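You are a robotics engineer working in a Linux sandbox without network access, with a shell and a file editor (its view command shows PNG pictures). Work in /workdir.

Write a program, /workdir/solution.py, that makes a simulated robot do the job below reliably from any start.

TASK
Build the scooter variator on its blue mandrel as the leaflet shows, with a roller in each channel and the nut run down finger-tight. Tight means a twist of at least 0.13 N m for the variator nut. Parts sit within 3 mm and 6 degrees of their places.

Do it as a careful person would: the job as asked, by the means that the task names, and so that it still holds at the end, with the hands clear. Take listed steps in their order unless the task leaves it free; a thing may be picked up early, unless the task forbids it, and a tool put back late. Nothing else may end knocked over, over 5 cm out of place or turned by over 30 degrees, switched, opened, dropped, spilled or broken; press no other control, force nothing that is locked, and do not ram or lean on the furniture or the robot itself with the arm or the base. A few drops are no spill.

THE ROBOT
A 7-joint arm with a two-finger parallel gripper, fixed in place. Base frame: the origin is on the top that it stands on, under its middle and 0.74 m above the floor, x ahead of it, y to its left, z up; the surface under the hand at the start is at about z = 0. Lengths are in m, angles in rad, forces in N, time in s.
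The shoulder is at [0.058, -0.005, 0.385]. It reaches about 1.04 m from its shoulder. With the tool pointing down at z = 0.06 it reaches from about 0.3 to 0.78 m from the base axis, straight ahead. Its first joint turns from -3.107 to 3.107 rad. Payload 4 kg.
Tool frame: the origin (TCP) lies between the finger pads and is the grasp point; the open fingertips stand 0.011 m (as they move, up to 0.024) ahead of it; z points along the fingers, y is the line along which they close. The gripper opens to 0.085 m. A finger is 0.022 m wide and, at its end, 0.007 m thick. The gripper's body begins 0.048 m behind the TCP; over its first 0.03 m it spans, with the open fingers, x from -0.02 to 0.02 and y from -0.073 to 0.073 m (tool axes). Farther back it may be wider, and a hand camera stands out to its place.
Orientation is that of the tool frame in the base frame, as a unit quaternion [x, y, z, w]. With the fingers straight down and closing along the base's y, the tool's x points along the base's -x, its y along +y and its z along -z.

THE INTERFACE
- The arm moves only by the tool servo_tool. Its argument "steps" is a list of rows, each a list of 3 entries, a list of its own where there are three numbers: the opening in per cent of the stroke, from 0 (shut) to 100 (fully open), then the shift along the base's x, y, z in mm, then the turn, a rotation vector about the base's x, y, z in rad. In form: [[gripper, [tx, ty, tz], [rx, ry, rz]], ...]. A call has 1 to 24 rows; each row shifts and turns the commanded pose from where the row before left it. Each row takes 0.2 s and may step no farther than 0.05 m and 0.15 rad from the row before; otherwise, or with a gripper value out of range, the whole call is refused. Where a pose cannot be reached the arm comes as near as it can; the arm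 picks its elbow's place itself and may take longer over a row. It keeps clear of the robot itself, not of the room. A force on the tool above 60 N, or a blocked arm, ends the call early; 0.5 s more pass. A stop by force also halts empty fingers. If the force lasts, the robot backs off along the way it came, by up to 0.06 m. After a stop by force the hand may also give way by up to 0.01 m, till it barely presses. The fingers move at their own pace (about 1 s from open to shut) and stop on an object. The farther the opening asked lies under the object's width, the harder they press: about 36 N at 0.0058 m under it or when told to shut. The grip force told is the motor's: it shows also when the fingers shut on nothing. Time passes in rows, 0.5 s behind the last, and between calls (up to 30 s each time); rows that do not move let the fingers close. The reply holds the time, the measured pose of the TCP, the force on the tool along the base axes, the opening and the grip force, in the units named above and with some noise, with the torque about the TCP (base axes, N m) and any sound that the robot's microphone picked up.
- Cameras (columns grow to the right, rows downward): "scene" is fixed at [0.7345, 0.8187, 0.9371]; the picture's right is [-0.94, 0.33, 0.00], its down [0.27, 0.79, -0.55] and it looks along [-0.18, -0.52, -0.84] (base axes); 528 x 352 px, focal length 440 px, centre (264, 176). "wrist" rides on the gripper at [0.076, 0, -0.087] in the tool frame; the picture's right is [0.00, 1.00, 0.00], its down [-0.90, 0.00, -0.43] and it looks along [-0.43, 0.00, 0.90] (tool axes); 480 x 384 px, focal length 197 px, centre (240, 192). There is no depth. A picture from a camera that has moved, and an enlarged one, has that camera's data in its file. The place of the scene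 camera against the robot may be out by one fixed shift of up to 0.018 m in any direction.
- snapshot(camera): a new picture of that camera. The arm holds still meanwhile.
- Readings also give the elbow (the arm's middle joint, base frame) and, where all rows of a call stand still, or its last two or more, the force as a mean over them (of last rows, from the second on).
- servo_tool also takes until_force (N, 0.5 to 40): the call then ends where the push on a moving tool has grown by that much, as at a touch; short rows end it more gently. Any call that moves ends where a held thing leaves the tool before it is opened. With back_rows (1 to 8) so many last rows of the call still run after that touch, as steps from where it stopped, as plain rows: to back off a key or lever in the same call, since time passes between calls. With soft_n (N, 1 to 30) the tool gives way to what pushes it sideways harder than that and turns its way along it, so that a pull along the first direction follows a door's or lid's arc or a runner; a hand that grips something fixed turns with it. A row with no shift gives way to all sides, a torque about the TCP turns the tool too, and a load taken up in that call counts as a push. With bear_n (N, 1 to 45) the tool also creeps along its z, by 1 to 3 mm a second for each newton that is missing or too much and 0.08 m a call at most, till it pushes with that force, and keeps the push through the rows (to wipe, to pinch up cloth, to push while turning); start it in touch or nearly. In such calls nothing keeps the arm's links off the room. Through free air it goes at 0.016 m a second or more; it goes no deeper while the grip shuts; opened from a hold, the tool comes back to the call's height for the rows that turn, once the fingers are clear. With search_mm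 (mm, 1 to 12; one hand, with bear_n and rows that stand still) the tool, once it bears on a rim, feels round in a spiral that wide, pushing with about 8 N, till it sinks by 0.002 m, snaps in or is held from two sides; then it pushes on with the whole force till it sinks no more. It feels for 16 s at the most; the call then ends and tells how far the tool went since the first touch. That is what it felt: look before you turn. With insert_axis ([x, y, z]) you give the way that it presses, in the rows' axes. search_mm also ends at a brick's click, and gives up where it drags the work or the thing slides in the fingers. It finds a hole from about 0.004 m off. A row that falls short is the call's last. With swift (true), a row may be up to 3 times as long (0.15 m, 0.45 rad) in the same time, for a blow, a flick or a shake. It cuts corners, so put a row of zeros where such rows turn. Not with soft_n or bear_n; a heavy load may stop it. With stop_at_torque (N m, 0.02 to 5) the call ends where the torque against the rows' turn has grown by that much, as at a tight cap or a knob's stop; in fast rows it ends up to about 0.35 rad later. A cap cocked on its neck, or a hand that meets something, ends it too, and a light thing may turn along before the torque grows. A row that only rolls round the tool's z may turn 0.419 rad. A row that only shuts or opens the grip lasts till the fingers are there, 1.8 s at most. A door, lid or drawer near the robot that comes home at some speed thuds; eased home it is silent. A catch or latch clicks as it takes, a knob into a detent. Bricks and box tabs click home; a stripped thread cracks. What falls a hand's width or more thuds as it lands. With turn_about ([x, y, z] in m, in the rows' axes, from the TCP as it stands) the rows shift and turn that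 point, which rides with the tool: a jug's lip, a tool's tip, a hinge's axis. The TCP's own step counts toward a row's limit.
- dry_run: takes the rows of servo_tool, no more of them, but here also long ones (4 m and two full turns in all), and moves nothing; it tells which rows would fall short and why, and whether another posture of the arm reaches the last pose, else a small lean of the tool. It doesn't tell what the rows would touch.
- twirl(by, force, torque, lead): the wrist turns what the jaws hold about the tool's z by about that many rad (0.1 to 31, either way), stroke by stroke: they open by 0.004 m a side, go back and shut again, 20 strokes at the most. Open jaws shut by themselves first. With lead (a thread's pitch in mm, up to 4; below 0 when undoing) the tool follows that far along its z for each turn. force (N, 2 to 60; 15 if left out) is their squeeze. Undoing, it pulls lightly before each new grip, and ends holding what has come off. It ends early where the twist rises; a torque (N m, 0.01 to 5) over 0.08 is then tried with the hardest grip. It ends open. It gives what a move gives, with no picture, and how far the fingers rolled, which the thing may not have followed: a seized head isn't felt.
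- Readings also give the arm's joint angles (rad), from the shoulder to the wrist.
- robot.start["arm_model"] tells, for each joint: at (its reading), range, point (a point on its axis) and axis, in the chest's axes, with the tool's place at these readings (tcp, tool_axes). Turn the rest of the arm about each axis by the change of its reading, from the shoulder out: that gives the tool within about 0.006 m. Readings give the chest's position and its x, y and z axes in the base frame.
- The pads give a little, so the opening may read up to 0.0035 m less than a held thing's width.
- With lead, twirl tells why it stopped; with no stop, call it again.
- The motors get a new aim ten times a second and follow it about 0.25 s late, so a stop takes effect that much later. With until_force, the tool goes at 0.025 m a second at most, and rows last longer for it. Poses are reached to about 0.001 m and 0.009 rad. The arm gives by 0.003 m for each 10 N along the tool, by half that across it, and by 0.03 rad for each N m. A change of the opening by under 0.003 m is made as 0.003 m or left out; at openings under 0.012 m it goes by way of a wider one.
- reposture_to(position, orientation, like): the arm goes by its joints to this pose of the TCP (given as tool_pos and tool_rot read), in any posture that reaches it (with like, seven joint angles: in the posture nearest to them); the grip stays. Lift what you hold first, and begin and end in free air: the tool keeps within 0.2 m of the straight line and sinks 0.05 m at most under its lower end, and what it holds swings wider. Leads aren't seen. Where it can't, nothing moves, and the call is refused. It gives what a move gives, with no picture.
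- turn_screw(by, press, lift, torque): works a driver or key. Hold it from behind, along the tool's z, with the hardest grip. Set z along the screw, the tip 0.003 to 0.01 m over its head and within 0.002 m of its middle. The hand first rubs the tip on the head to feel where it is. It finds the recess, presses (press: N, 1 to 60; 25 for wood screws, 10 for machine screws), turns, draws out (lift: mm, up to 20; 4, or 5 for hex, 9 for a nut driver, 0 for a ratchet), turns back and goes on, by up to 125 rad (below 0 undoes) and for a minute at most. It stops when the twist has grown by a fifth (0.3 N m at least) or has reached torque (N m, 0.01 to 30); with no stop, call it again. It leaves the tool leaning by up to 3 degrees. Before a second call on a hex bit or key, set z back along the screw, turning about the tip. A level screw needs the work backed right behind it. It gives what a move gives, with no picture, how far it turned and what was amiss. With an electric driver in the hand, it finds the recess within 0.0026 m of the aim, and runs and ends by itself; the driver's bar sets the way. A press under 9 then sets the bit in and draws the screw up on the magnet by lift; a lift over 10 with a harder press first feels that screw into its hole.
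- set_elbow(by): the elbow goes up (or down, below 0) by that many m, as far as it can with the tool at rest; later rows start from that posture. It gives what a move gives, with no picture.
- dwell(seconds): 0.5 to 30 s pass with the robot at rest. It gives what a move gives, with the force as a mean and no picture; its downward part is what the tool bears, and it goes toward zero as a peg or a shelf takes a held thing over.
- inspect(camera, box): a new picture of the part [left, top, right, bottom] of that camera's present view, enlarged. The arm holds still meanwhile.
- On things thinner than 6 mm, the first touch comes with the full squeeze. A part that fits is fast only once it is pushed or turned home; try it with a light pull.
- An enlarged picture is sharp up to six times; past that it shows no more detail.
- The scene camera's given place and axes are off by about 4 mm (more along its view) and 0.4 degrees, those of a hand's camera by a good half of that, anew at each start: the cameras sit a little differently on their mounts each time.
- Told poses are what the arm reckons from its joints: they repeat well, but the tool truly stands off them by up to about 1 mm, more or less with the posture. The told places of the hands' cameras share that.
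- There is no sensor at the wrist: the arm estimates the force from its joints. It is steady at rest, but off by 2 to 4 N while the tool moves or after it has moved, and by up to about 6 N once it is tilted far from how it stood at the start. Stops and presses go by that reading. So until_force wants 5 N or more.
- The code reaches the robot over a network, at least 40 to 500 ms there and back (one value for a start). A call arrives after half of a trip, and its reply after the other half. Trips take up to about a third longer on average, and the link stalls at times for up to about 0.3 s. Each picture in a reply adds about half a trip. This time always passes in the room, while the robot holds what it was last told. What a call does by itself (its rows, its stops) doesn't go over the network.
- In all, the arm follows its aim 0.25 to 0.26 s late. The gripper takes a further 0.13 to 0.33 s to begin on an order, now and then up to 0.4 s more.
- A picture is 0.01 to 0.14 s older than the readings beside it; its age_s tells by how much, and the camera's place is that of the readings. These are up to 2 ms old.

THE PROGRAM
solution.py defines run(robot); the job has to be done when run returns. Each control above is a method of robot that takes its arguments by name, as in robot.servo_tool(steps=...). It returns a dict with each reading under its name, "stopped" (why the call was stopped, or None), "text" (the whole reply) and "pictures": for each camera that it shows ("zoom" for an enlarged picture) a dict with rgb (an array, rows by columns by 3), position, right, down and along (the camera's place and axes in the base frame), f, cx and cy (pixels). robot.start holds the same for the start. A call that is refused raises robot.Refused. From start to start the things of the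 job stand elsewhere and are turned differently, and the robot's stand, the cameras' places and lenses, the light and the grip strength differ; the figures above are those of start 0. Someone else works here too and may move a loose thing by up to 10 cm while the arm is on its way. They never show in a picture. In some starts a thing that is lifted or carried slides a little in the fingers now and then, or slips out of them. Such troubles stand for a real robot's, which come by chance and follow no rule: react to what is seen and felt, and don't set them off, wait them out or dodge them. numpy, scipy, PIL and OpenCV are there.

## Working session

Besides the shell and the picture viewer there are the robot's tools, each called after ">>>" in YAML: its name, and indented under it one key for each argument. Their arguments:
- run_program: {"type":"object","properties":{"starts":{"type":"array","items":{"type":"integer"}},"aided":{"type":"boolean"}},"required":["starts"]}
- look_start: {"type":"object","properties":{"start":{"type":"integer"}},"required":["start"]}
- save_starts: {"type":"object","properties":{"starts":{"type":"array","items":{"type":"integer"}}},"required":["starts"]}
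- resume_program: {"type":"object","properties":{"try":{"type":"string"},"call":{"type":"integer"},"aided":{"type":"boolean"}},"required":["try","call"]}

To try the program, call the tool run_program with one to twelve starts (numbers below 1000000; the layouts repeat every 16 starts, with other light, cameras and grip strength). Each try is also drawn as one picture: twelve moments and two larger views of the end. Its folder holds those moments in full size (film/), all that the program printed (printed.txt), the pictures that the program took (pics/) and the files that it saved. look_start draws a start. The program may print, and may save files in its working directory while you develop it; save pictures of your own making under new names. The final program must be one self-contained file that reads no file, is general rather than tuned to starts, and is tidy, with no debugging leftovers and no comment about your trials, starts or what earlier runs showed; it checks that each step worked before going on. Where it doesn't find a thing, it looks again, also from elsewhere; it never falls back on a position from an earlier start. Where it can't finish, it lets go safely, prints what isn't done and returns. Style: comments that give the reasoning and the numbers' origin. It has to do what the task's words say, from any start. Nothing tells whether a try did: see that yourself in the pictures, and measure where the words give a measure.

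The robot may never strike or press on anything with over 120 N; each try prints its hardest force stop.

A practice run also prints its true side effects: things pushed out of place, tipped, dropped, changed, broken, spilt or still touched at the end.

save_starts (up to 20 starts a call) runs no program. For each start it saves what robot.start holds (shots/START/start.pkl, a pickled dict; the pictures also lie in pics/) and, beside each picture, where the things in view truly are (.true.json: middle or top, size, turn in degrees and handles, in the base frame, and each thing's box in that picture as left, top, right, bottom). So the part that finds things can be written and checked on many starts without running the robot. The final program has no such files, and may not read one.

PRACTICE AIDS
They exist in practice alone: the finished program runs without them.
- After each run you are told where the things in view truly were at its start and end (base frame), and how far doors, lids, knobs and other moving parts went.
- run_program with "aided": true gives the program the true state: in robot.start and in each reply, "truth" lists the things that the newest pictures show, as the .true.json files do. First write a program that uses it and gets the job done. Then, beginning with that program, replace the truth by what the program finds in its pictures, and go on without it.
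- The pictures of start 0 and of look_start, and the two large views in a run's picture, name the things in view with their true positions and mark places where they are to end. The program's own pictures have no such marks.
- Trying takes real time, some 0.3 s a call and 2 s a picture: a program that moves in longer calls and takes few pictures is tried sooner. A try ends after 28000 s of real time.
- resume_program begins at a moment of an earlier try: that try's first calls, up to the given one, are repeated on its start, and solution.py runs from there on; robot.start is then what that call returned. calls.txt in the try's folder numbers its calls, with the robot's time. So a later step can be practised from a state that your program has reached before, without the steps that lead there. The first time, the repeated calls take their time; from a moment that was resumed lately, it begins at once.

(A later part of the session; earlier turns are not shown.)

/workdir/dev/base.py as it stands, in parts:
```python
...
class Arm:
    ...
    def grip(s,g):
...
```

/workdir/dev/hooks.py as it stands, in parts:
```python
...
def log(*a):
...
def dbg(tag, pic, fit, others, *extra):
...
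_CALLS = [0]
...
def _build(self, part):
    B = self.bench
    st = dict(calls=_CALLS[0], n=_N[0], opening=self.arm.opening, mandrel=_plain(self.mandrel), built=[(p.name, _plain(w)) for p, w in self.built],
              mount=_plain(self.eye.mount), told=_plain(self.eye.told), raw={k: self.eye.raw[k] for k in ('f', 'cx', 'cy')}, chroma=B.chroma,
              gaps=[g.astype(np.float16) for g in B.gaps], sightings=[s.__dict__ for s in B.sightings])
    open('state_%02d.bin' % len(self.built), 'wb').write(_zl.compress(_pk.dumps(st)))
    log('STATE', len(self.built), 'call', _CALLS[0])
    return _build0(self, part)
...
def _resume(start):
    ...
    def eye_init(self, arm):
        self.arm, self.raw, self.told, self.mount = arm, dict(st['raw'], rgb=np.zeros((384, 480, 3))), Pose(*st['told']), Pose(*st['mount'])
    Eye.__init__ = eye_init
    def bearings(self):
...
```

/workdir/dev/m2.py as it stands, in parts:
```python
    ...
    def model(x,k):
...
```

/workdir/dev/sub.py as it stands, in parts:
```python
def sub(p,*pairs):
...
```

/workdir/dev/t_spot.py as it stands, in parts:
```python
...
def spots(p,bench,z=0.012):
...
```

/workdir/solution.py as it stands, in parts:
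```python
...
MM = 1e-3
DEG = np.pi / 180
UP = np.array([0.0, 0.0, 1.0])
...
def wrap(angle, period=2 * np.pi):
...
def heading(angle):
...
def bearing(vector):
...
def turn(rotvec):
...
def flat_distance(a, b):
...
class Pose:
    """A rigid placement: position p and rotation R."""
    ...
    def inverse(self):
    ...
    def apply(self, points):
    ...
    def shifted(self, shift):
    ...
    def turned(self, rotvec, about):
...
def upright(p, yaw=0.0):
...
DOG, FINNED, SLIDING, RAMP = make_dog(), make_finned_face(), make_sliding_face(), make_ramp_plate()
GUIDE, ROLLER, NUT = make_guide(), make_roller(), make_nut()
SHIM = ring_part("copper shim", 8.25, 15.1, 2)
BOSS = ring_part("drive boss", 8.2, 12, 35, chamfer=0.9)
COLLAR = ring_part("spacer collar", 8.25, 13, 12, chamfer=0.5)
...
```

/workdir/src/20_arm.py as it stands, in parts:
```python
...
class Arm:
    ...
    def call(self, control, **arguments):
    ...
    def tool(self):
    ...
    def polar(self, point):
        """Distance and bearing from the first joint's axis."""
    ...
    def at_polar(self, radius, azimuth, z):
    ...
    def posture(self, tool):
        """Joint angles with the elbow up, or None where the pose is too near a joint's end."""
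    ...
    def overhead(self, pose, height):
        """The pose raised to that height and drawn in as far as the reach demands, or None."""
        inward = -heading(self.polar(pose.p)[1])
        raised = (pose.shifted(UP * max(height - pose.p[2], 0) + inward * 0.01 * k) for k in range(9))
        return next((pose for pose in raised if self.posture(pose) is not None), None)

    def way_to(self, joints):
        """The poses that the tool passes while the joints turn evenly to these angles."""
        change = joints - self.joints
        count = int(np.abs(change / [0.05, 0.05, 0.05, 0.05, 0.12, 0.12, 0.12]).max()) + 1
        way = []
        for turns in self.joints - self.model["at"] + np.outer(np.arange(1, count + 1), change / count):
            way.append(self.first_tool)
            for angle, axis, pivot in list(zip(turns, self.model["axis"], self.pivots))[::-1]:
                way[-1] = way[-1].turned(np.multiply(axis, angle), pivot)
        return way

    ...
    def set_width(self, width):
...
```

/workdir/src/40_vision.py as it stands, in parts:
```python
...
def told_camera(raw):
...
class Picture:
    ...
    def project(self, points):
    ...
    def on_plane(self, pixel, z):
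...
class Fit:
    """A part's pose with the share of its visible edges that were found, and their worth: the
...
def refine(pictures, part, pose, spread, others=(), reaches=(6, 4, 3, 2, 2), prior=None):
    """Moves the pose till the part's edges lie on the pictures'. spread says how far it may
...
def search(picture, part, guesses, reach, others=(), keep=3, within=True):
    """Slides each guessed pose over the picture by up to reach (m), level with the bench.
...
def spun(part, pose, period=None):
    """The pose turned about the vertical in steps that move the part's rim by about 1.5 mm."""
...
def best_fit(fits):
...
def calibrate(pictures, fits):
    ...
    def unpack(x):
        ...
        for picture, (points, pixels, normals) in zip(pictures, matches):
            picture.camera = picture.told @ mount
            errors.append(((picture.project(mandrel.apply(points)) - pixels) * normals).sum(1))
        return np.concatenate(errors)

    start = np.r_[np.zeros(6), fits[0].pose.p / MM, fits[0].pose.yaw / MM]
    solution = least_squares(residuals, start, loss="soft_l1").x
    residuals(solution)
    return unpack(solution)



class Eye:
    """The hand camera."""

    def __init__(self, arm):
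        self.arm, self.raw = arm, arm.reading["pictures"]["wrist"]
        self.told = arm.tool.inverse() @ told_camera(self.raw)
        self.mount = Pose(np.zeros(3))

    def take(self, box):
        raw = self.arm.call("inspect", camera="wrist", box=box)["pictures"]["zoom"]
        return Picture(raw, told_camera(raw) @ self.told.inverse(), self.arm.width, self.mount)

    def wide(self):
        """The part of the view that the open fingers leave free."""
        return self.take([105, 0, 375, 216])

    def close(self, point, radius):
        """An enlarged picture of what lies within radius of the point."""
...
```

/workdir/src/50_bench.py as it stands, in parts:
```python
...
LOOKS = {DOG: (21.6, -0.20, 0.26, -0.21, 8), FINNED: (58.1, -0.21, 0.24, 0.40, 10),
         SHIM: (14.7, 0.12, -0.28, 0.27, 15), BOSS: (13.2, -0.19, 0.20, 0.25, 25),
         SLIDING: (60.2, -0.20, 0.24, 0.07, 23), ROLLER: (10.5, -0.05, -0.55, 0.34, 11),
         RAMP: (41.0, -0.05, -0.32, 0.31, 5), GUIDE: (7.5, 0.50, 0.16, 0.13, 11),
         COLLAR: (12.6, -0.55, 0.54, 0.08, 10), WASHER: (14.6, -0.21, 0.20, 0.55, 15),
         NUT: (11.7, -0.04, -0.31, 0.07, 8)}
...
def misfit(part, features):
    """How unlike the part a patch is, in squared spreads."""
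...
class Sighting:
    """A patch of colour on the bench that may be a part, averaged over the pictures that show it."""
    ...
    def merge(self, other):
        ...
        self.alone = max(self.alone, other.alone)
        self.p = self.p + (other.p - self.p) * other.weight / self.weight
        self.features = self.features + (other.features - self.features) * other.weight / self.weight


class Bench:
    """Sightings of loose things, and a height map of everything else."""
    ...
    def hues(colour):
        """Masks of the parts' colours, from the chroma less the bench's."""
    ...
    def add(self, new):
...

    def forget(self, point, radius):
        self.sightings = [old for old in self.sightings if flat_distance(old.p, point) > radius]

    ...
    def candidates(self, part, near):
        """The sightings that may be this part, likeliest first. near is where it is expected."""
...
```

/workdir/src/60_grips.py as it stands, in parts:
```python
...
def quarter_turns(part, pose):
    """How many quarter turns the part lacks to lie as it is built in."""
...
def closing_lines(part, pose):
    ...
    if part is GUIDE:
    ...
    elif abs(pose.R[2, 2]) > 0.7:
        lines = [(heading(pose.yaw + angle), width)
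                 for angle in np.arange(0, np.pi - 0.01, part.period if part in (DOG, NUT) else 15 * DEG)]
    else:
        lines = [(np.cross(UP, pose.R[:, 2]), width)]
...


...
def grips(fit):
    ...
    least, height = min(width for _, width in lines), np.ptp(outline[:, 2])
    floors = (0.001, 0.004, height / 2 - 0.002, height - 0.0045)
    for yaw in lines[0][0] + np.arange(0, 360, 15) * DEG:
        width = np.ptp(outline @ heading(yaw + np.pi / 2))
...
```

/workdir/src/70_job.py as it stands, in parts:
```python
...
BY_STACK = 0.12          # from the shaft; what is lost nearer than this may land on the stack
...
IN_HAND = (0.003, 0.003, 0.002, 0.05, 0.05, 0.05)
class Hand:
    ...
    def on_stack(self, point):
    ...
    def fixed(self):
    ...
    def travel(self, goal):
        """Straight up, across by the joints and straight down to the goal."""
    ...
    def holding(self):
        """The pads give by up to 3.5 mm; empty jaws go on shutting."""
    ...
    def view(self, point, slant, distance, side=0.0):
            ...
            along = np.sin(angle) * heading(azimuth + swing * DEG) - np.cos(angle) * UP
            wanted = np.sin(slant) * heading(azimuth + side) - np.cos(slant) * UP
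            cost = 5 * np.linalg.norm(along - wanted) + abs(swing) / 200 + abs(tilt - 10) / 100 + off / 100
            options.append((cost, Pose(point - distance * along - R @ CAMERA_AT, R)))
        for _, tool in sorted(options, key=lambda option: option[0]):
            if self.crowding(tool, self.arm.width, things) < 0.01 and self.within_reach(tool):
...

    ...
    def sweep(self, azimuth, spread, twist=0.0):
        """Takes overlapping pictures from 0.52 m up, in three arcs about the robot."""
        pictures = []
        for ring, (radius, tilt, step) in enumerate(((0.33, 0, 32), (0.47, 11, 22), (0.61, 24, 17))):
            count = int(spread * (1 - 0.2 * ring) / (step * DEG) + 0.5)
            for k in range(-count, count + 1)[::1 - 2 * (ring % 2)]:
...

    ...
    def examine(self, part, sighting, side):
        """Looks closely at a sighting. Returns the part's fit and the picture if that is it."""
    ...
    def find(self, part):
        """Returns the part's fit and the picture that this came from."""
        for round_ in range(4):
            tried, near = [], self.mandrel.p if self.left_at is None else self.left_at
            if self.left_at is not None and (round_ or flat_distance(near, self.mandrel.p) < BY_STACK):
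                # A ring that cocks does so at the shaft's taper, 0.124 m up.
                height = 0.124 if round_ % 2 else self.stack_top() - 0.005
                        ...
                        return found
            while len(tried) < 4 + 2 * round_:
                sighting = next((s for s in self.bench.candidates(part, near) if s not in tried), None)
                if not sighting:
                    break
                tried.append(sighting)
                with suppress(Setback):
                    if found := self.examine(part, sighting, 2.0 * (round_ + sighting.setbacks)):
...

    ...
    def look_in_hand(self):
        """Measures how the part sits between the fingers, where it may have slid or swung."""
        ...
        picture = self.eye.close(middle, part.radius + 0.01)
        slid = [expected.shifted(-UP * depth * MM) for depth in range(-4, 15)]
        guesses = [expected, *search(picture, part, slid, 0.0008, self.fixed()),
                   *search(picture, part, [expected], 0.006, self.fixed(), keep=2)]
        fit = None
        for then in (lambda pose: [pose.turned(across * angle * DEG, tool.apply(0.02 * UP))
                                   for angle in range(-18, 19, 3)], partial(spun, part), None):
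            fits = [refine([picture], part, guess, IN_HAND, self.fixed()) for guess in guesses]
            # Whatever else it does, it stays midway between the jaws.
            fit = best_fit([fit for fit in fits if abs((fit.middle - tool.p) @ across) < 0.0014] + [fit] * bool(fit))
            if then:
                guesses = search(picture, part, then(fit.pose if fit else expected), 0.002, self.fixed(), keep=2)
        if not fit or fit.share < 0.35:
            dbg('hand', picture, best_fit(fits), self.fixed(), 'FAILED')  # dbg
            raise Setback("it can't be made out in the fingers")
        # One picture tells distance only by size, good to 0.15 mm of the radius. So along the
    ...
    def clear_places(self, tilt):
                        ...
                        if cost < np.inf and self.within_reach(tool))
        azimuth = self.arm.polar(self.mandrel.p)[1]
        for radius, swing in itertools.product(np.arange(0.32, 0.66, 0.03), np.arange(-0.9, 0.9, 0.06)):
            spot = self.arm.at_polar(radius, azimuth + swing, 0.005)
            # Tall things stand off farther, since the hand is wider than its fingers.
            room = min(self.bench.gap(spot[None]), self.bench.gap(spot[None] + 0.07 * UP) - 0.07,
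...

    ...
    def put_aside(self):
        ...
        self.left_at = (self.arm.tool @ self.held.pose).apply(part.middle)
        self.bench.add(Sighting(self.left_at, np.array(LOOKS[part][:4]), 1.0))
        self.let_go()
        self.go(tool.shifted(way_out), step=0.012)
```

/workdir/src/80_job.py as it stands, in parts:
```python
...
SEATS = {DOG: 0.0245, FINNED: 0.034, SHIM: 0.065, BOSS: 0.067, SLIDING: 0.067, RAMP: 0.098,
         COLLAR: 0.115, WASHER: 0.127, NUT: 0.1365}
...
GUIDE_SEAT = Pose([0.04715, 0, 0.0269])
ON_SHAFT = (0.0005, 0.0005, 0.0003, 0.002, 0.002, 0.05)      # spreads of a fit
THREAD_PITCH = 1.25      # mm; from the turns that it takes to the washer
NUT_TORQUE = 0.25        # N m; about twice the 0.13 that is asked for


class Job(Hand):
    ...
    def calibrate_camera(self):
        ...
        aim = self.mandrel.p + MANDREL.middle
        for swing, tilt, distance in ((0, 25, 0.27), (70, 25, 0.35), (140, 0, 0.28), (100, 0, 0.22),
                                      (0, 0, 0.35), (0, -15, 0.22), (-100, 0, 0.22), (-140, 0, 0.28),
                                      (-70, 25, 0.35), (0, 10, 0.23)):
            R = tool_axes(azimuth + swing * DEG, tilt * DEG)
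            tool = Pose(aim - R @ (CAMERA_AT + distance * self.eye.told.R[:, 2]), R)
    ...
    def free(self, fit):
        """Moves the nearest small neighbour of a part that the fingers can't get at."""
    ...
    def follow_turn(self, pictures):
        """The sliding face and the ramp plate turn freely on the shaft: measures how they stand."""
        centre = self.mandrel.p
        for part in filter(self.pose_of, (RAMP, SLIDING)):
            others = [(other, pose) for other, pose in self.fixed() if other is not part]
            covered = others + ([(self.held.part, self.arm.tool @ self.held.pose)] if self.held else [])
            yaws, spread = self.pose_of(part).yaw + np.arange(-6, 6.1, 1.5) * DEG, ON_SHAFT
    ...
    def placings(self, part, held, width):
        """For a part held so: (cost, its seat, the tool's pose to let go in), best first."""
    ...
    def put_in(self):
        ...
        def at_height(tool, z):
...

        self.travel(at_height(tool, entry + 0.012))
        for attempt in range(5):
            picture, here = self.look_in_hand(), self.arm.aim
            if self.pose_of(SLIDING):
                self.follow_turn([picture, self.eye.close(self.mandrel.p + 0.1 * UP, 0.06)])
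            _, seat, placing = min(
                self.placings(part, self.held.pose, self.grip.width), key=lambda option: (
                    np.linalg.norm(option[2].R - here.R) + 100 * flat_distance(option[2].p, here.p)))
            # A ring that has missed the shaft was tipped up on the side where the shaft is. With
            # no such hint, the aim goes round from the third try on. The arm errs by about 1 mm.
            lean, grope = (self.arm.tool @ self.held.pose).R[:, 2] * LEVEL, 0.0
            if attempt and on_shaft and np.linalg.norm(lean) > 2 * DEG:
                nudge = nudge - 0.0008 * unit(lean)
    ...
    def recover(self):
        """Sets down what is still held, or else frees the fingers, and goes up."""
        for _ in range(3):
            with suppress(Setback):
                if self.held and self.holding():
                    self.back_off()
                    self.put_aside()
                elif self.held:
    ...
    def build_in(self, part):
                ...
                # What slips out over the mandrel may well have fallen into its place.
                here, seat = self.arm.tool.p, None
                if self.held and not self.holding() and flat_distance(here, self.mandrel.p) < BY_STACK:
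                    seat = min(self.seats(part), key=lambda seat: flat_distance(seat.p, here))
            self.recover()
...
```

```bash
cd /workdir && cat dev/sub.py; cat src/*.py | grep -v '# dbg$' | sed 's/#: //' | awk 'length > 100 {print NR": "length": "$0}'
```

```text
def sub(p,*pairs):
    p='/workdir/src/'+p; s=open(p).read()
    for a,b in pairs:
        assert a in s,(p,a); s=s.replace(a,b)
    open(p,'w').write(s)
def between(p,a,b,new):
    p='/workdir/src/'+p; s=open(p).read(); i=s.index(a); j=s.index(b,i) if b else len(s)
    open(p,'w').write(s[:i]+new+s[j:])
233: 102:         raised = (pose.shifted(UP * max(height - pose.p[2], 0) + inward * 0.01 * k) for k in range(9))
241: 104:         for turns in self.joints - self.model["at"] + np.outer(np.arange(1, count + 1), change / count):
566: 108:                 cv2.fillConvexPoly(mask, cv2.convexHull(np.round(self.project(points)).astype(np.int32)), 1)
741: 101:             results.append((score[v, u], guess.shifted(picture.on_plane(pixel, centre[2]) - centre)))
759: 101:     fits are the mandrel's poses in the single pictures. Returns the mount and the mandrel's pose."""
828: 102: HUES = {SHIM: "yellow", ROLLER: "yellow", RAMP: "yellow", NUT: "yellow", GUIDE: "red", COLLAR: "blue"}
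846: 101:     """A patch of colour on the bench that may be a part, averaged over the pictures that show it."""
865: 101:         self.features = self.features + (other.features - self.features) * other.weight / self.weight
890: 104:         labels = ndimage.label(((np.hypot(red, blue) < 0.17) & (blue - red < coolest * 1.41)) | also)[0]
1012: 101:             for vote, mask, level in zip(votes, (wood | True, wood, ~free[1]), (0.01, 0.005, 0.014)):
1124: 106:                  for angle in np.arange(0, np.pi - 0.01, part.period if part in (DOG, NUT) else 15 * DEG)]
1187: 103:             if quarter_turns(part, pose.turned(np.cross(UP, ahead) * np.pi / 2, fit.middle)) < lacking:
1199: 102:         for tilt, floor, (cost, reach) in itertools.product(tilts, floors, enumerate((0.011, 0.006))):
1250: 102:         return heading(bearing(point - self.mandrel.p)) if near and not self.on_stack(point) else None
1280: 101:         """0 where the hand has ample room, more where it has less, infinite where it would touch."""
1405: 105:         for swing, tilt, off in itertools.product(range(-135, 136, 45), range(-25, 46, 10), (0, 14, 28)):
1410: 107:             cost = 5 * np.linalg.norm(along - wanted) + abs(swing) / 200 + abs(tilt - 10) / 100 + off / 100
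1425: 101:         for ring, (radius, tilt, step) in enumerate(((0.33, 0, 32), (0.47, 11, 22), (0.61, 24, 17))):
1479: 101:             within = ndimage.binary_dilation(ndimage.binary_opening(hue, iterations=2), iterations=6)
1516: 102:             slant, side = 30 * DEG, bearing(-outward) - self.arm.polar(sighting.p)[1] + wrap(side) / 4
1542: 103:             if self.left_at is not None and (round_ or flat_distance(near, self.mandrel.p) < BY_STACK):
1549: 103:                 sighting = next((s for s in self.bench.candidates(part, near) if s not in tried), None)
1559: 105:             self.sweep(self.arm.polar(self.mandrel.p)[1], (55 + 15 * round_) * DEG, (-1) ** round_ * 0.5)
1612: 103:             guesses = search(picture, part, [fit.pose.shifted(lift * UP)], 0.006, self.fixed(), keep=2)
1663: 117:             fit = best_fit([fit for fit in fits if abs((fit.middle - tool.p) @ across) < 0.0014] + [fit] * bool(fit))
1665: 113:                 guesses = search(picture, part, then(fit.pose if fit else expected), 0.002, self.fixed(), keep=2)
1673: 104:         pose = fit.pose.shifted(-sight * (pull @ moved) / (pull @ sight + (part.radius / 0.00015) ** 2))
1683: 104:         """Tool poses of that tilt for setting the held part on the bench, roomy and near ones first."""
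1693: 104:         for radius, swing in itertools.product(np.arange(0.32, 0.66, 0.03), np.arange(-0.9, 0.9, 0.06)):
1701: 102:                 spots.append((min(room - part.radius, 0.05) - 0.05 * (far + abs(radius - 0.5)), spot))
1776: 107:             labels, count = ndimage.label(ndimage.binary_closing(Bench.hues(colour)["blue"], iterations=6))
1802: 101:                                       (0, 0, 0.35), (0, -15, 0.22), (-100, 0, 0.22), (-140, 0, 0.28),
1830: 107:         kinds = sorted((ROLLER, GUIDE, BOSS, COLLAR, NUT), key=partial(misfit, features=sighting.features))
1844: 104:         stack = [(part, upright(self.mandrel.p + SEATS[part] * UP)) for part in (FINNED, SLIDING, RAMP)]
1872: 104:             covered = others + ([(self.held.part, self.arm.tool @ self.held.pose)] if self.held else [])
1930: 104:                 if part in (ROLLER, GUIDE) and fall or self.arm.posture(tool.shifted(0.1 * UP)) is None:
1975: 102:         _, seat, tool = min(self.placings(part, self.held.pose, self.grip.width), key=lambda option: (
1990: 101:                     np.linalg.norm(option[2].R - here.R) + 100 * flat_distance(option[2].p, here.p)))
2042: 111:         spread = (0.001, 0.001, 0.002, 0.05, 0.05, 0.05) if small else (0.0005, 0.0005, 0.003, 0.01, 0.01, 0.1)
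2079: 105:                         self.bench.add(Sighting(self.left_at, np.array(LOOKS[self.held.part][:4]), 1e-3))
2099: 103:                 if self.held and not self.holding() and flat_distance(here, self.mandrel.p) < BY_STACK:
2123: 109:                     reply = self.arm.call("twirl", by=15.0, force=15.0, torque=NUT_TORQUE, lead=THREAD_PITCH)
```

```bash
cd /workdir && cp -r src src_before_tidy && cat > dev/ed.py <<'EOF'
from sub import *
sub('20_arm.py',
('''        inward = -heading(self.polar(pose.p)[1])
        raised = (pose.shifted(UP * max(height - pose.p[2], 0) + inward * 0.01 * k) for k in range(9))
''','''        inward, up = -heading(self.polar(pose.p)[1]), UP * max(height - pose.p[2], 0)
        raised = (pose.shifted(up + inward * 0.01 * k) for k in range(9))
'''),
('''        way = []
        for turns in self.joints - self.model["at"] + np.outer(np.arange(1, count + 1), change / count):
''','''        way = []
        for turns in np.linspace(self.joints, joints, count + 1)[1:] - self.model["at"]:
'''))
sub('40_vision.py',
('''                cv2.fillConvexPoly(mask, cv2.convexHull(np.round(self.project(points)).astype(np.int32)), 1)
''','''                pixels = np.round(self.project(points)).astype(np.int32)
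                cv2.fillConvexPoly(mask, cv2.convexHull(pixels), 1)
'''),
('''            results.append((score[v, u], guess.shifted(picture.on_plane(pixel, centre[2]) - centre)))
''','''            shift = picture.on_plane(pixel, centre[2]) - centre
            results.append((score[v, u], guess.shifted(shift)))
'''),
('''    fits are the mandrel's poses in the single pictures. Returns the mount and the mandrel's pose."""''',
 '''    fits are its poses in the single pictures. Returns the mount and the mandrel's pose."""'''),
('''    return unpack(solution)



class Eye''','''    return unpack(solution)


class Eye'''),
('''    """The hand camera."""

    def __init__(self, arm):
        self.arm, self.raw = arm, arm.reading["pictures"]["wrist"]
        self.told = arm.tool.inverse() @ told_camera(self.raw)
        self.mount = Pose(np.zeros(3))

    def take(self, box):
        raw = self.arm.call("inspect", camera="wrist", box=box)["pictures"]["zoom"]
''','''    """The hand camera. told is its place on the hand as the readings give it; mount leads from
    there to where it truly sits."""

    def __init__(self, arm):
        self.arm, self.raw = arm, arm.reading["pictures"]["wrist"]
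        self.mount, self.told, self.places = Pose(np.zeros(3)), None, []
        self.note_place(self.raw)

    def note_place(self, raw):
        """The readings of tool and camera scatter against each other by 0.3 mm, which is all the
        play that a bore has. So the camera's place is the median over all pictures."""
        place = self.arm.tool.inverse() @ told_camera(raw)
        self.places.append([place.p, Rotation.from_matrix(place.R).as_rotvec()])
        position, rotvec = np.median(self.places, 0)
        self.told = Pose(position, turn(rotvec))

    def take(self, box):
        raw = self.arm.call("inspect", camera="wrist", box=box)["pictures"]["zoom"]
        self.note_place(raw)
'''))
sub('50_bench.py',
('''HUES = {SHIM: "yellow", ROLLER: "yellow", RAMP: "yellow", NUT: "yellow", GUIDE: "red", COLLAR: "blue"}
''','''HUES = {SHIM: "yellow", ROLLER: "yellow", RAMP: "yellow", NUT: "yellow", GUIDE: "red",
        COLLAR: "blue"}                  # all others are grey
'''),
('''    """A patch of colour on the bench that may be a part, averaged over the pictures that show it."""''',
 '''    """A patch of colour on the bench that may be a part, averaged over the pictures of it."""'''),
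('''        self.p = self.p + (other.p - self.p) * other.weight / self.weight
        self.features = self.features + (other.features - self.features) * other.weight / self.weight
''','''        share = other.weight / self.weight
        self.p = self.p + share * (other.p - self.p)
        self.features = self.features + share * (other.features - self.features)
'''),
('''        labels = ndimage.label(((np.hypot(red, blue) < 0.17) & (blue - red < coolest * 1.41)) | also)[0]
''','''        brown = (np.hypot(red, blue) < 0.17) & (blue - red < coolest * 1.41)
        labels = ndimage.label(brown | also)[0]
'''),
('''            for vote, mask, level in zip(votes, (wood | True, wood, ~free[1]), (0.01, 0.005, 0.014)):
''','''            masks = np.ones_like(wood), wood, ~free[1]
            for vote, mask, level in zip(votes, masks, (0.01, 0.005, 0.014)):
'''))
sub('60_grips.py',
('''        lines = [(heading(pose.yaw + angle), width)
                 for angle in np.arange(0, np.pi - 0.01, part.period if part in (DOG, NUT) else 15 * DEG)]
''','''        step = part.period if part in (DOG, NUT) else 15 * DEG
        lines = [(heading(pose.yaw + angle), width) for angle in np.arange(0, np.pi - 0.01, step)]
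'''),
('''            if quarter_turns(part, pose.turned(np.cross(UP, ahead) * np.pi / 2, fit.middle)) < lacking:
''','''            turned = pose.turned(np.cross(UP, ahead) * np.pi / 2, fit.middle)
            if quarter_turns(part, turned) < lacking:
'''),
('''    floors = (0.001, 0.004, height / 2 - 0.002, height - 0.0045)
''','''    floors, reaches = (0.001, 0.004, height / 2 - 0.002, height - 0.0045), (0.011, 0.006)
'''),
('enumerate((0.011, 0.006))','enumerate(reaches)'))
sub('70_job.py',
('''        return heading(bearing(point - self.mandrel.p)) if near and not self.on_stack(point) else None
''','''        if near and not self.on_stack(point):
            return heading(bearing(point - self.mandrel.p))
        return None
'''),
('''        """0 where the hand has ample room, more where it has less, infinite where it would touch."""''',
 '''        """0 where the hand has ample room, more where it has less, infinite where it touches."""'''),
('''        for swing, tilt, off in itertools.product(range(-135, 136, 45), range(-25, 46, 10), (0, 14, 28)):
''','''        wanted = np.sin(slant) * heading(azimuth + side) - np.cos(slant) * UP
        for swing, tilt, off in itertools.product(range(-135, 136, 45), range(-25, 46, 10),
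                                                  (0, 14, 28)):
'''),
('''            wanted = np.sin(slant) * heading(azimuth + side) - np.cos(slant) * UP
            cost = 5 * np.linalg.norm(along - wanted) + abs(swing) / 200 + abs(tilt - 10) / 100 + off / 100
''','''            cost = 5 * np.linalg.norm(along - wanted) + (abs(swing) / 2 + abs(tilt - 10) + off) / 100
'''.replace('cost = 5 * np.linalg.norm(along - wanted) + (abs(swing) / 2 + abs(tilt - 10) + off) / 100','cost = 500 * np.linalg.norm(along - wanted) + abs(swing) / 2 + abs(tilt - 10) + off')),
('''        pictures = []
        for ring, (radius, tilt, step) in enumerate(((0.33, 0, 32), (0.47, 11, 22), (0.61, 24, 17))):
''','''        pictures, arcs = [], ((0.33, 0, 32), (0.47, 11, 22), (0.61, 24, 17))
        for ring, (radius, tilt, step) in enumerate(arcs):
'''),
('''            within = ndimage.binary_dilation(ndimage.binary_opening(hue, iterations=2), iterations=6)
''','''            hue = ndimage.binary_opening(hue, iterations=2)
            within = ndimage.binary_dilation(hue, iterations=6)
'''),
('''            slant, side = 30 * DEG, bearing(-outward) - self.arm.polar(sighting.p)[1] + wrap(side) / 4
''','''            inward = bearing(-outward) - self.arm.polar(sighting.p)[1]
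            slant, side = 30 * DEG, inward + wrap(side) / 4
'''),
('''        for round_ in range(4):
            tried, near = [], self.mandrel.p if self.left_at is None else self.left_at
            if self.left_at is not None and (round_ or flat_distance(near, self.mandrel.p) < BY_STACK):
''','''        lost = self.left_at is not None
        near = self.left_at if lost else self.mandrel.p
        for round_ in range(4):
            if lost and (round_ or flat_distance(near, self.mandrel.p) < BY_STACK):
'''),
('''            while len(tried) < 4 + 2 * round_:
                sighting = next((s for s in self.bench.candidates(part, near) if s not in tried), None)
                if not sighting:
                    break
                tried.append(sighting)
''','''            tried = []
            while len(tried) < 4 + 2 * round_:
                untried = [s for s in self.bench.candidates(part, near) if s not in tried]
                if not untried:
                    break
                sighting = untried[0]
                tried.append(sighting)
'''),
('''            self.sweep(self.arm.polar(self.mandrel.p)[1], (55 + 15 * round_) * DEG, (-1) ** round_ * 0.5)
''','''            spread, twist = (55 + 15 * round_) * DEG, 0.5 * (-1) ** round_
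            self.sweep(self.arm.polar(self.mandrel.p)[1], spread, twist)
'''),
('''            guesses = search(picture, part, [fit.pose.shifted(lift * UP)], 0.006, self.fixed(), keep=2)
            return [refine([picture], part, guess, spread, self.fixed()) for guess in guesses]
''','''            start = fit.pose.shifted(lift * UP)
            return [refine([picture], part, guess, spread, self.fixed())
                    for guess in search(picture, part, [start], 0.006, self.fixed(), keep=2)]
'''),
('''        slid = [expected.shifted(-UP * depth * MM) for depth in range(-4, 15)]
        guesses = [expected, *search(picture, part, slid, 0.0008, self.fixed()),
                   *search(picture, part, [expected], 0.006, self.fixed(), keep=2)]
        fit = None
        for then in (lambda pose: [pose.turned(across * angle * DEG, tool.apply(0.02 * UP))
                                   for angle in range(-18, 19, 3)], partial(spun, part), None):
            fits = [refine([picture], part, guess, IN_HAND, self.fixed()) for guess in guesses]
            # Whatever else it does, it stays midway between the jaws.
            fit = best_fit([fit for fit in fits if abs((fit.middle - tool.p) @ across) < 0.0014] + [fit] * bool(fit))
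            if then:
                guesses = search(picture, part, then(fit.pose if fit else expected), 0.002, self.fixed(), keep=2)
        if not fit or fit.share < 0.35:
            dbg('hand', picture, best_fit(fits), self.fixed(), 'FAILED')  # dbg
''','''        look = partial(search, picture, part, others=self.fixed())

        def improved(best, guesses):
            fits = [refine([picture], part, guess, IN_HAND, self.fixed()) for guess in guesses]
            # Whatever else it does, it stays midway between the jaws.
            return best_fit([best, *(fit for fit in fits
                                     if abs((fit.middle - tool.p) @ across) < 0.0014)])

        slid = [expected.shifted(-UP * depth * MM) for depth in range(-4, 15)]
        fit = improved(Fit(part, expected),
                       [expected, *look(slid, 0.0008), *look([expected], 0.006, keep=2)])
        swung = [fit.pose.turned(across * angle * DEG, tool.apply(0.02 * UP))
                 for angle in range(-18, 19, 3)]
        fit = improved(fit, look(swung, 0.002, keep=2))
        fit = improved(fit, look(spun(part, fit.pose), 0.002, keep=2))
        if fit.share < 0.35:
            dbg('hand', picture, fit, self.fixed(), 'FAILED')  # dbg
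'''),
('''        pose = fit.pose.shifted(-sight * (pull @ moved) / (pull @ sight + (part.radius / 0.00015) ** 2))
        change = picture.tool.inverse() @ pose
''','''        back = (pull @ moved) / (pull @ sight + (part.radius / 0.00015) ** 2)
        change = picture.tool.inverse() @ fit.pose.shifted(-back * sight)
'''),
('''        """Tool poses of that tilt for setting the held part on the bench, roomy and near ones first."""''',
 '''        """Tool poses of that tilt for setting the held part down, roomy and near ones first."""'''),
('''        azimuth = self.arm.polar(self.mandrel.p)[1]
        for radius, swing in itertools.product(np.arange(0.32, 0.66, 0.03), np.arange(-0.9, 0.9, 0.06)):
            spot = self.arm.at_polar(radius, azimuth + swing, 0.005)
''','''        azimuths = self.arm.polar(self.mandrel.p)[1] + np.arange(-0.9, 0.9, 0.06)
        for radius, azimuth in itertools.product(np.arange(0.32, 0.66, 0.03), azimuths):
            spot = self.arm.at_polar(radius, azimuth, 0.005)
'''),
('''                spots.append((min(room - part.radius, 0.05) - 0.05 * (far + abs(radius - 0.5)), spot))
''','''                merit = min(room - part.radius, 0.05) - 0.05 * (far + abs(radius - 0.5))
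                spots.append((merit, spot))
'''),
('''        self.bench.add(Sighting(self.left_at, np.array(LOOKS[part][:4]), 1.0))
''','''        self.bench.expect(part, self.left_at, 1.0)
'''))
sub('50_bench.py',
('''    def forget(self, point, radius):
''','''    def expect(self, part, point, weight):
        """Notes a part that is thought to lie there, though no picture has shown it yet."""
        self.add(Sighting(point, np.array(LOOKS[part][:4]), weight))

    def forget(self, point, radius):
'''))
sub('80_job.py',
('''            labels, count = ndimage.label(ndimage.binary_closing(Bench.hues(colour)["blue"], iterations=6))
''','''            blue = ndimage.binary_closing(Bench.hues(colour)["blue"], iterations=6)
            labels, count = ndimage.label(blue)
'''),
('''        for swing, tilt, distance in ((0, 25, 0.27), (70, 25, 0.35), (140, 0, 0.28), (100, 0, 0.22),
                                      (0, 0, 0.35), (0, -15, 0.22), (-100, 0, 0.22), (-140, 0, 0.28),
                                      (-70, 25, 0.35), (0, 10, 0.23)):
''','''        views = ((0, 25, 0.27), (70, 25, 0.35), (140, 0, 0.28), (100, 0, 0.22), (0, 0, 0.35),
                 (0, -15, 0.22), (-100, 0, 0.22), (-140, 0, 0.28), (-70, 25, 0.35), (0, 10, 0.23))
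        for swing, tilt, distance in views:
'''),
('''        kinds = sorted((ROLLER, GUIDE, BOSS, COLLAR, NUT), key=partial(misfit, features=sighting.features))
        return next((found[0] for part in kinds if misfit(part, sighting.features) < 16
                     and (found := self.examine(part, sighting, 0.0))), None)
''','''        unlike = partial(misfit, features=sighting.features)
        for part in sorted((ROLLER, GUIDE, BOSS, COLLAR, NUT), key=unlike):
            if unlike(part) < 16 and (found := self.examine(part, sighting, 0.0)):
                return found[0]
        return None
'''),
('''        stack = [(part, upright(self.mandrel.p + SEATS[part] * UP)) for part in (FINNED, SLIDING, RAMP)]
''','''        stack = [(part, upright(self.mandrel.p + SEATS[part] * UP))
                 for part in (FINNED, SLIDING, RAMP)]
'''),
('''        centre = self.mandrel.p
        for part in filter(self.pose_of, (RAMP, SLIDING)):
''','''        centre = self.mandrel.p
        load = [(self.held.part, self.arm.tool @ self.held.pose)] if self.held else []
        for part in filter(self.pose_of, (RAMP, SLIDING)):
'''),
('''            covered = others + ([(self.held.part, self.arm.tool @ self.held.pose)] if self.held else [])
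''','''            covered = others + load
'''),
('''                if part in (ROLLER, GUIDE) and fall or self.arm.posture(tool.shifted(0.1 * UP)) is None:
                    cost = np.inf
''','''                stretched = self.arm.posture(tool.shifted(0.1 * UP)) is None
                if stretched or (fall and part in (ROLLER, GUIDE)):
                    cost = np.inf
'''),
('''        _, seat, tool = min(self.placings(part, self.held.pose, self.grip.width), key=lambda option: (
            option[0] + 5 * flat_distance(option[1].p, self.arm.aim.p)))
''','''        _, seat, tool = min(
            self.placings(part, self.held.pose, self.grip.width),
            key=lambda option: option[0] + 5 * flat_distance(option[1].p, self.arm.aim.p))
'''),
('''            picture, here = self.look_in_hand(), self.arm.aim
''','''            picture = self.look_in_hand()
'''),
('''            _, seat, placing = min(
                self.placings(part, self.held.pose, self.grip.width), key=lambda option: (
                    np.linalg.norm(option[2].R - here.R) + 100 * flat_distance(option[2].p, here.p)))
''','''            _, seat, placing = min(self.placings(part, self.held.pose, self.grip.width),
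                                   key=lambda option: remoteness(option[2]))
'''),
('''        self.travel(at_height(tool, entry + 0.012))
''','''        def remoteness(tool):
            here = self.arm.aim
            return np.linalg.norm(tool.R - here.R) + 100 * flat_distance(tool.p, here.p)

        self.travel(at_height(tool, entry + 0.012))
'''),
('np.linalg.norm(lean) > 2 * DEG','np.linalg.norm(lean) > 1.3 * DEG'),
('''        spread = (0.001, 0.001, 0.002, 0.05, 0.05, 0.05) if small else (0.0005, 0.0005, 0.003, 0.01, 0.01, 0.1)
''','''        spread = IN_POCKET if small else ALONG_SHAFT
'''),
('''ON_SHAFT = (0.0005, 0.0005, 0.0003, 0.002, 0.002, 0.05)      # spreads of a fit
''','''ON_SHAFT = (0.0005, 0.0005, 0.0003, 0.002, 0.002, 0.05)      # spreads of a fit
ALONG_SHAFT = (0.0005, 0.0005, 0.003, 0.01, 0.01, 0.1)
IN_POCKET = (0.001, 0.001, 0.002, 0.05, 0.05, 0.05)
'''),
('''                        self.bench.add(Sighting(self.left_at, np.array(LOOKS[self.held.part][:4]), 1e-3))
''','''                        self.bench.expect(self.held.part, self.left_at, 1e-3)
'''),
('''                here, seat = self.arm.tool.p, None
                if self.held and not self.holding() and flat_distance(here, self.mandrel.p) < BY_STACK:
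''','''                here, seat, slipped = self.arm.tool.p, None, self.held and not self.holding()
                if slipped and flat_distance(here, self.mandrel.p) < BY_STACK:
'''),
('''        for _ in range(3):
            with suppress(Setback):
                self.arm.set_width(width)
                tight, yaw = 0, self.arm.polar(home.p)[1]
''','''        for _ in range(3):
            tight, yaw = 0, self.arm.polar(home.p)[1]
            with suppress(Setback):
                self.arm.set_width(width)
'''),
('''                    reply = self.arm.call("twirl", by=15.0, force=15.0, torque=NUT_TORQUE, lead=THREAD_PITCH)
''','''                    reply = self.arm.call("twirl", by=15.0, force=15.0, torque=NUT_TORQUE,
                                          lead=THREAD_PITCH)
'''))
s=open('/workdir/dev/hooks.py').read()
a="Pose(*st['told']), Pose(*st['mount'])\n"
assert a in s
s=s.replace(a,a+"        self.places = [[self.told.p, Rotation.from_matrix(self.told.R).as_rotvec()]] * 3\n")
s=s.replace("log('STATE', len(self.built), 'call', _CALLS[0])","log('STATE', len(self.built), 'call', _CALLS[0], 'told %.2f %.2f %.2f' % tuple(self.eye.told.p / MM))")
open('/workdir/dev/hooks.py','w').write(s)
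EOF
cd dev && python ed.py && cd .. && ./build.sh && cat src/*.py | grep -v '# dbg$' | sed 's/#: //' | awk 'length > 100 {print NR": "length": "$0}'; python -m pyflakes solution.py 2>&1 | head; cat dev/case.py; cat cases.json | head -40
```

```text
2324 solution.py
python3.13: No module named pyflakes
"python case.py RUN 'log pattern' [parts] -> adds a resume case at the moment of that '== part n t T' line"
import sys,re,json,os
run,pat=sys.argv[1:3]; d='/workdir/runs/'+run
L=open(d+'/log.txt').read().split('\n'); i=next(k for k,l in enumerate(L) if re.search(pat,l))
T=float(L[i].split()[-1]); idx=int([l for l in L[:i+1] if l.startswith('STATE')][-1].split()[1])
calls=[(int(l.split()[0]),float(l.split()[1])) for l in open(d+'/calls.txt') if l[0].isdigit()]
n,t=[c for c in calls if c[1]<=T+0.51][-1]
slip=[l for l in L[:i] if l.startswith('SETBACK it slipped') or l.startswith('STATE')][-1]
case=dict(run=run,start=int(run.split('start')[1]),call=n,time=t,state='%s/state_%02d.bin'%(d,idx),parts=int(sys.argv[3]) if len(sys.argv)>3 else 0)
if slip.startswith('SET'): case['left_at']=[float(x)/1000 for x in slip.split('[')[1][:-1].split()]
C=json.load(open('/workdir/cases.json')) if os.path.exists('/workdir/cases.json') else []
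json.dump([c for c in C if abs(c['time']-t)>0.05]+[case],open('/workdir/cases.json','w')); print(run,'call',n,'t',t)
[{"run": "021_start102", "start": 102, "call": 220, "time": 335.6, "state": "/workdir/runs/021_start102/state_02.bin", "parts": 1, "left_at": [0.492, 0.1445, 0.23]}, {"run": "021_start100", "start": 100, "call": 766, "time": 1557.8, "state": "/workdir/runs/021_start100/state_16.bin", "parts": 1, "left_at": [0.2289, 0.4785, 0.2308]}, {"run": "021_start101", "start": 101, "call": 241, "time": 417.9, "state": "/workdir/runs/021_start101/state_02.bin", "parts": 1, "left_at": [0.6351, 0.21580000000000002, 0.2294]}, {"run": "021_start98", "start": 98, "call": 225, "time": 315.1, "state": "/workdir/runs/021_start98/state_02.bin", "parts": 1, "left_at": [0.2352, 0.4794, 0.2299]}, {"run": "021_start96", "start": 96, "call": 317, "time": 557.5, "state": "/workdir/runs/021_start96/state_05.bin", "parts": 1, "left_at": [0.6544, 0.2356, 0.2299]}, {"run": "032_start112", "start": 112, "call": 129, "time": 173.7, "state": "/workdir/runs/032_start112/state_00.bin", "parts": 2, "left_at": [0.6244, 0.2367, 0.1817]}, {"run": "032_start113", "start": 113, "call": 145, "time": 211.2, "state": "/workdir/runs/032_start113/state_00.bin", "parts": 1, "left_at": [0.5969, 0.2362, 0.1827]}, {"run": "032_start115", "start": 115, "call": 762, "time": 1438.4, "state": "/workdir/runs/032_start115/state_12.bin", "parts": 1}, {"run": "032_start121", "start": 121, "call": 424, "time": 761.4, "state": "/workdir/runs/032_start121/state_02.bin", "parts": 1, "left_at": [0.6376000000000001, 0.2169, 0.1217]}, {"run": "032_start121", "start": 121, "call": 86, "time": 112.2, "state": "/workdir/runs/032_start121/state_00.bin", "parts": 5}, {"run": "032_start125", "start": 125, "call": 133, "time": 178.9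, "state": "/workdir/runs/032_start125/state_00.bin", "parts": 5}]
```

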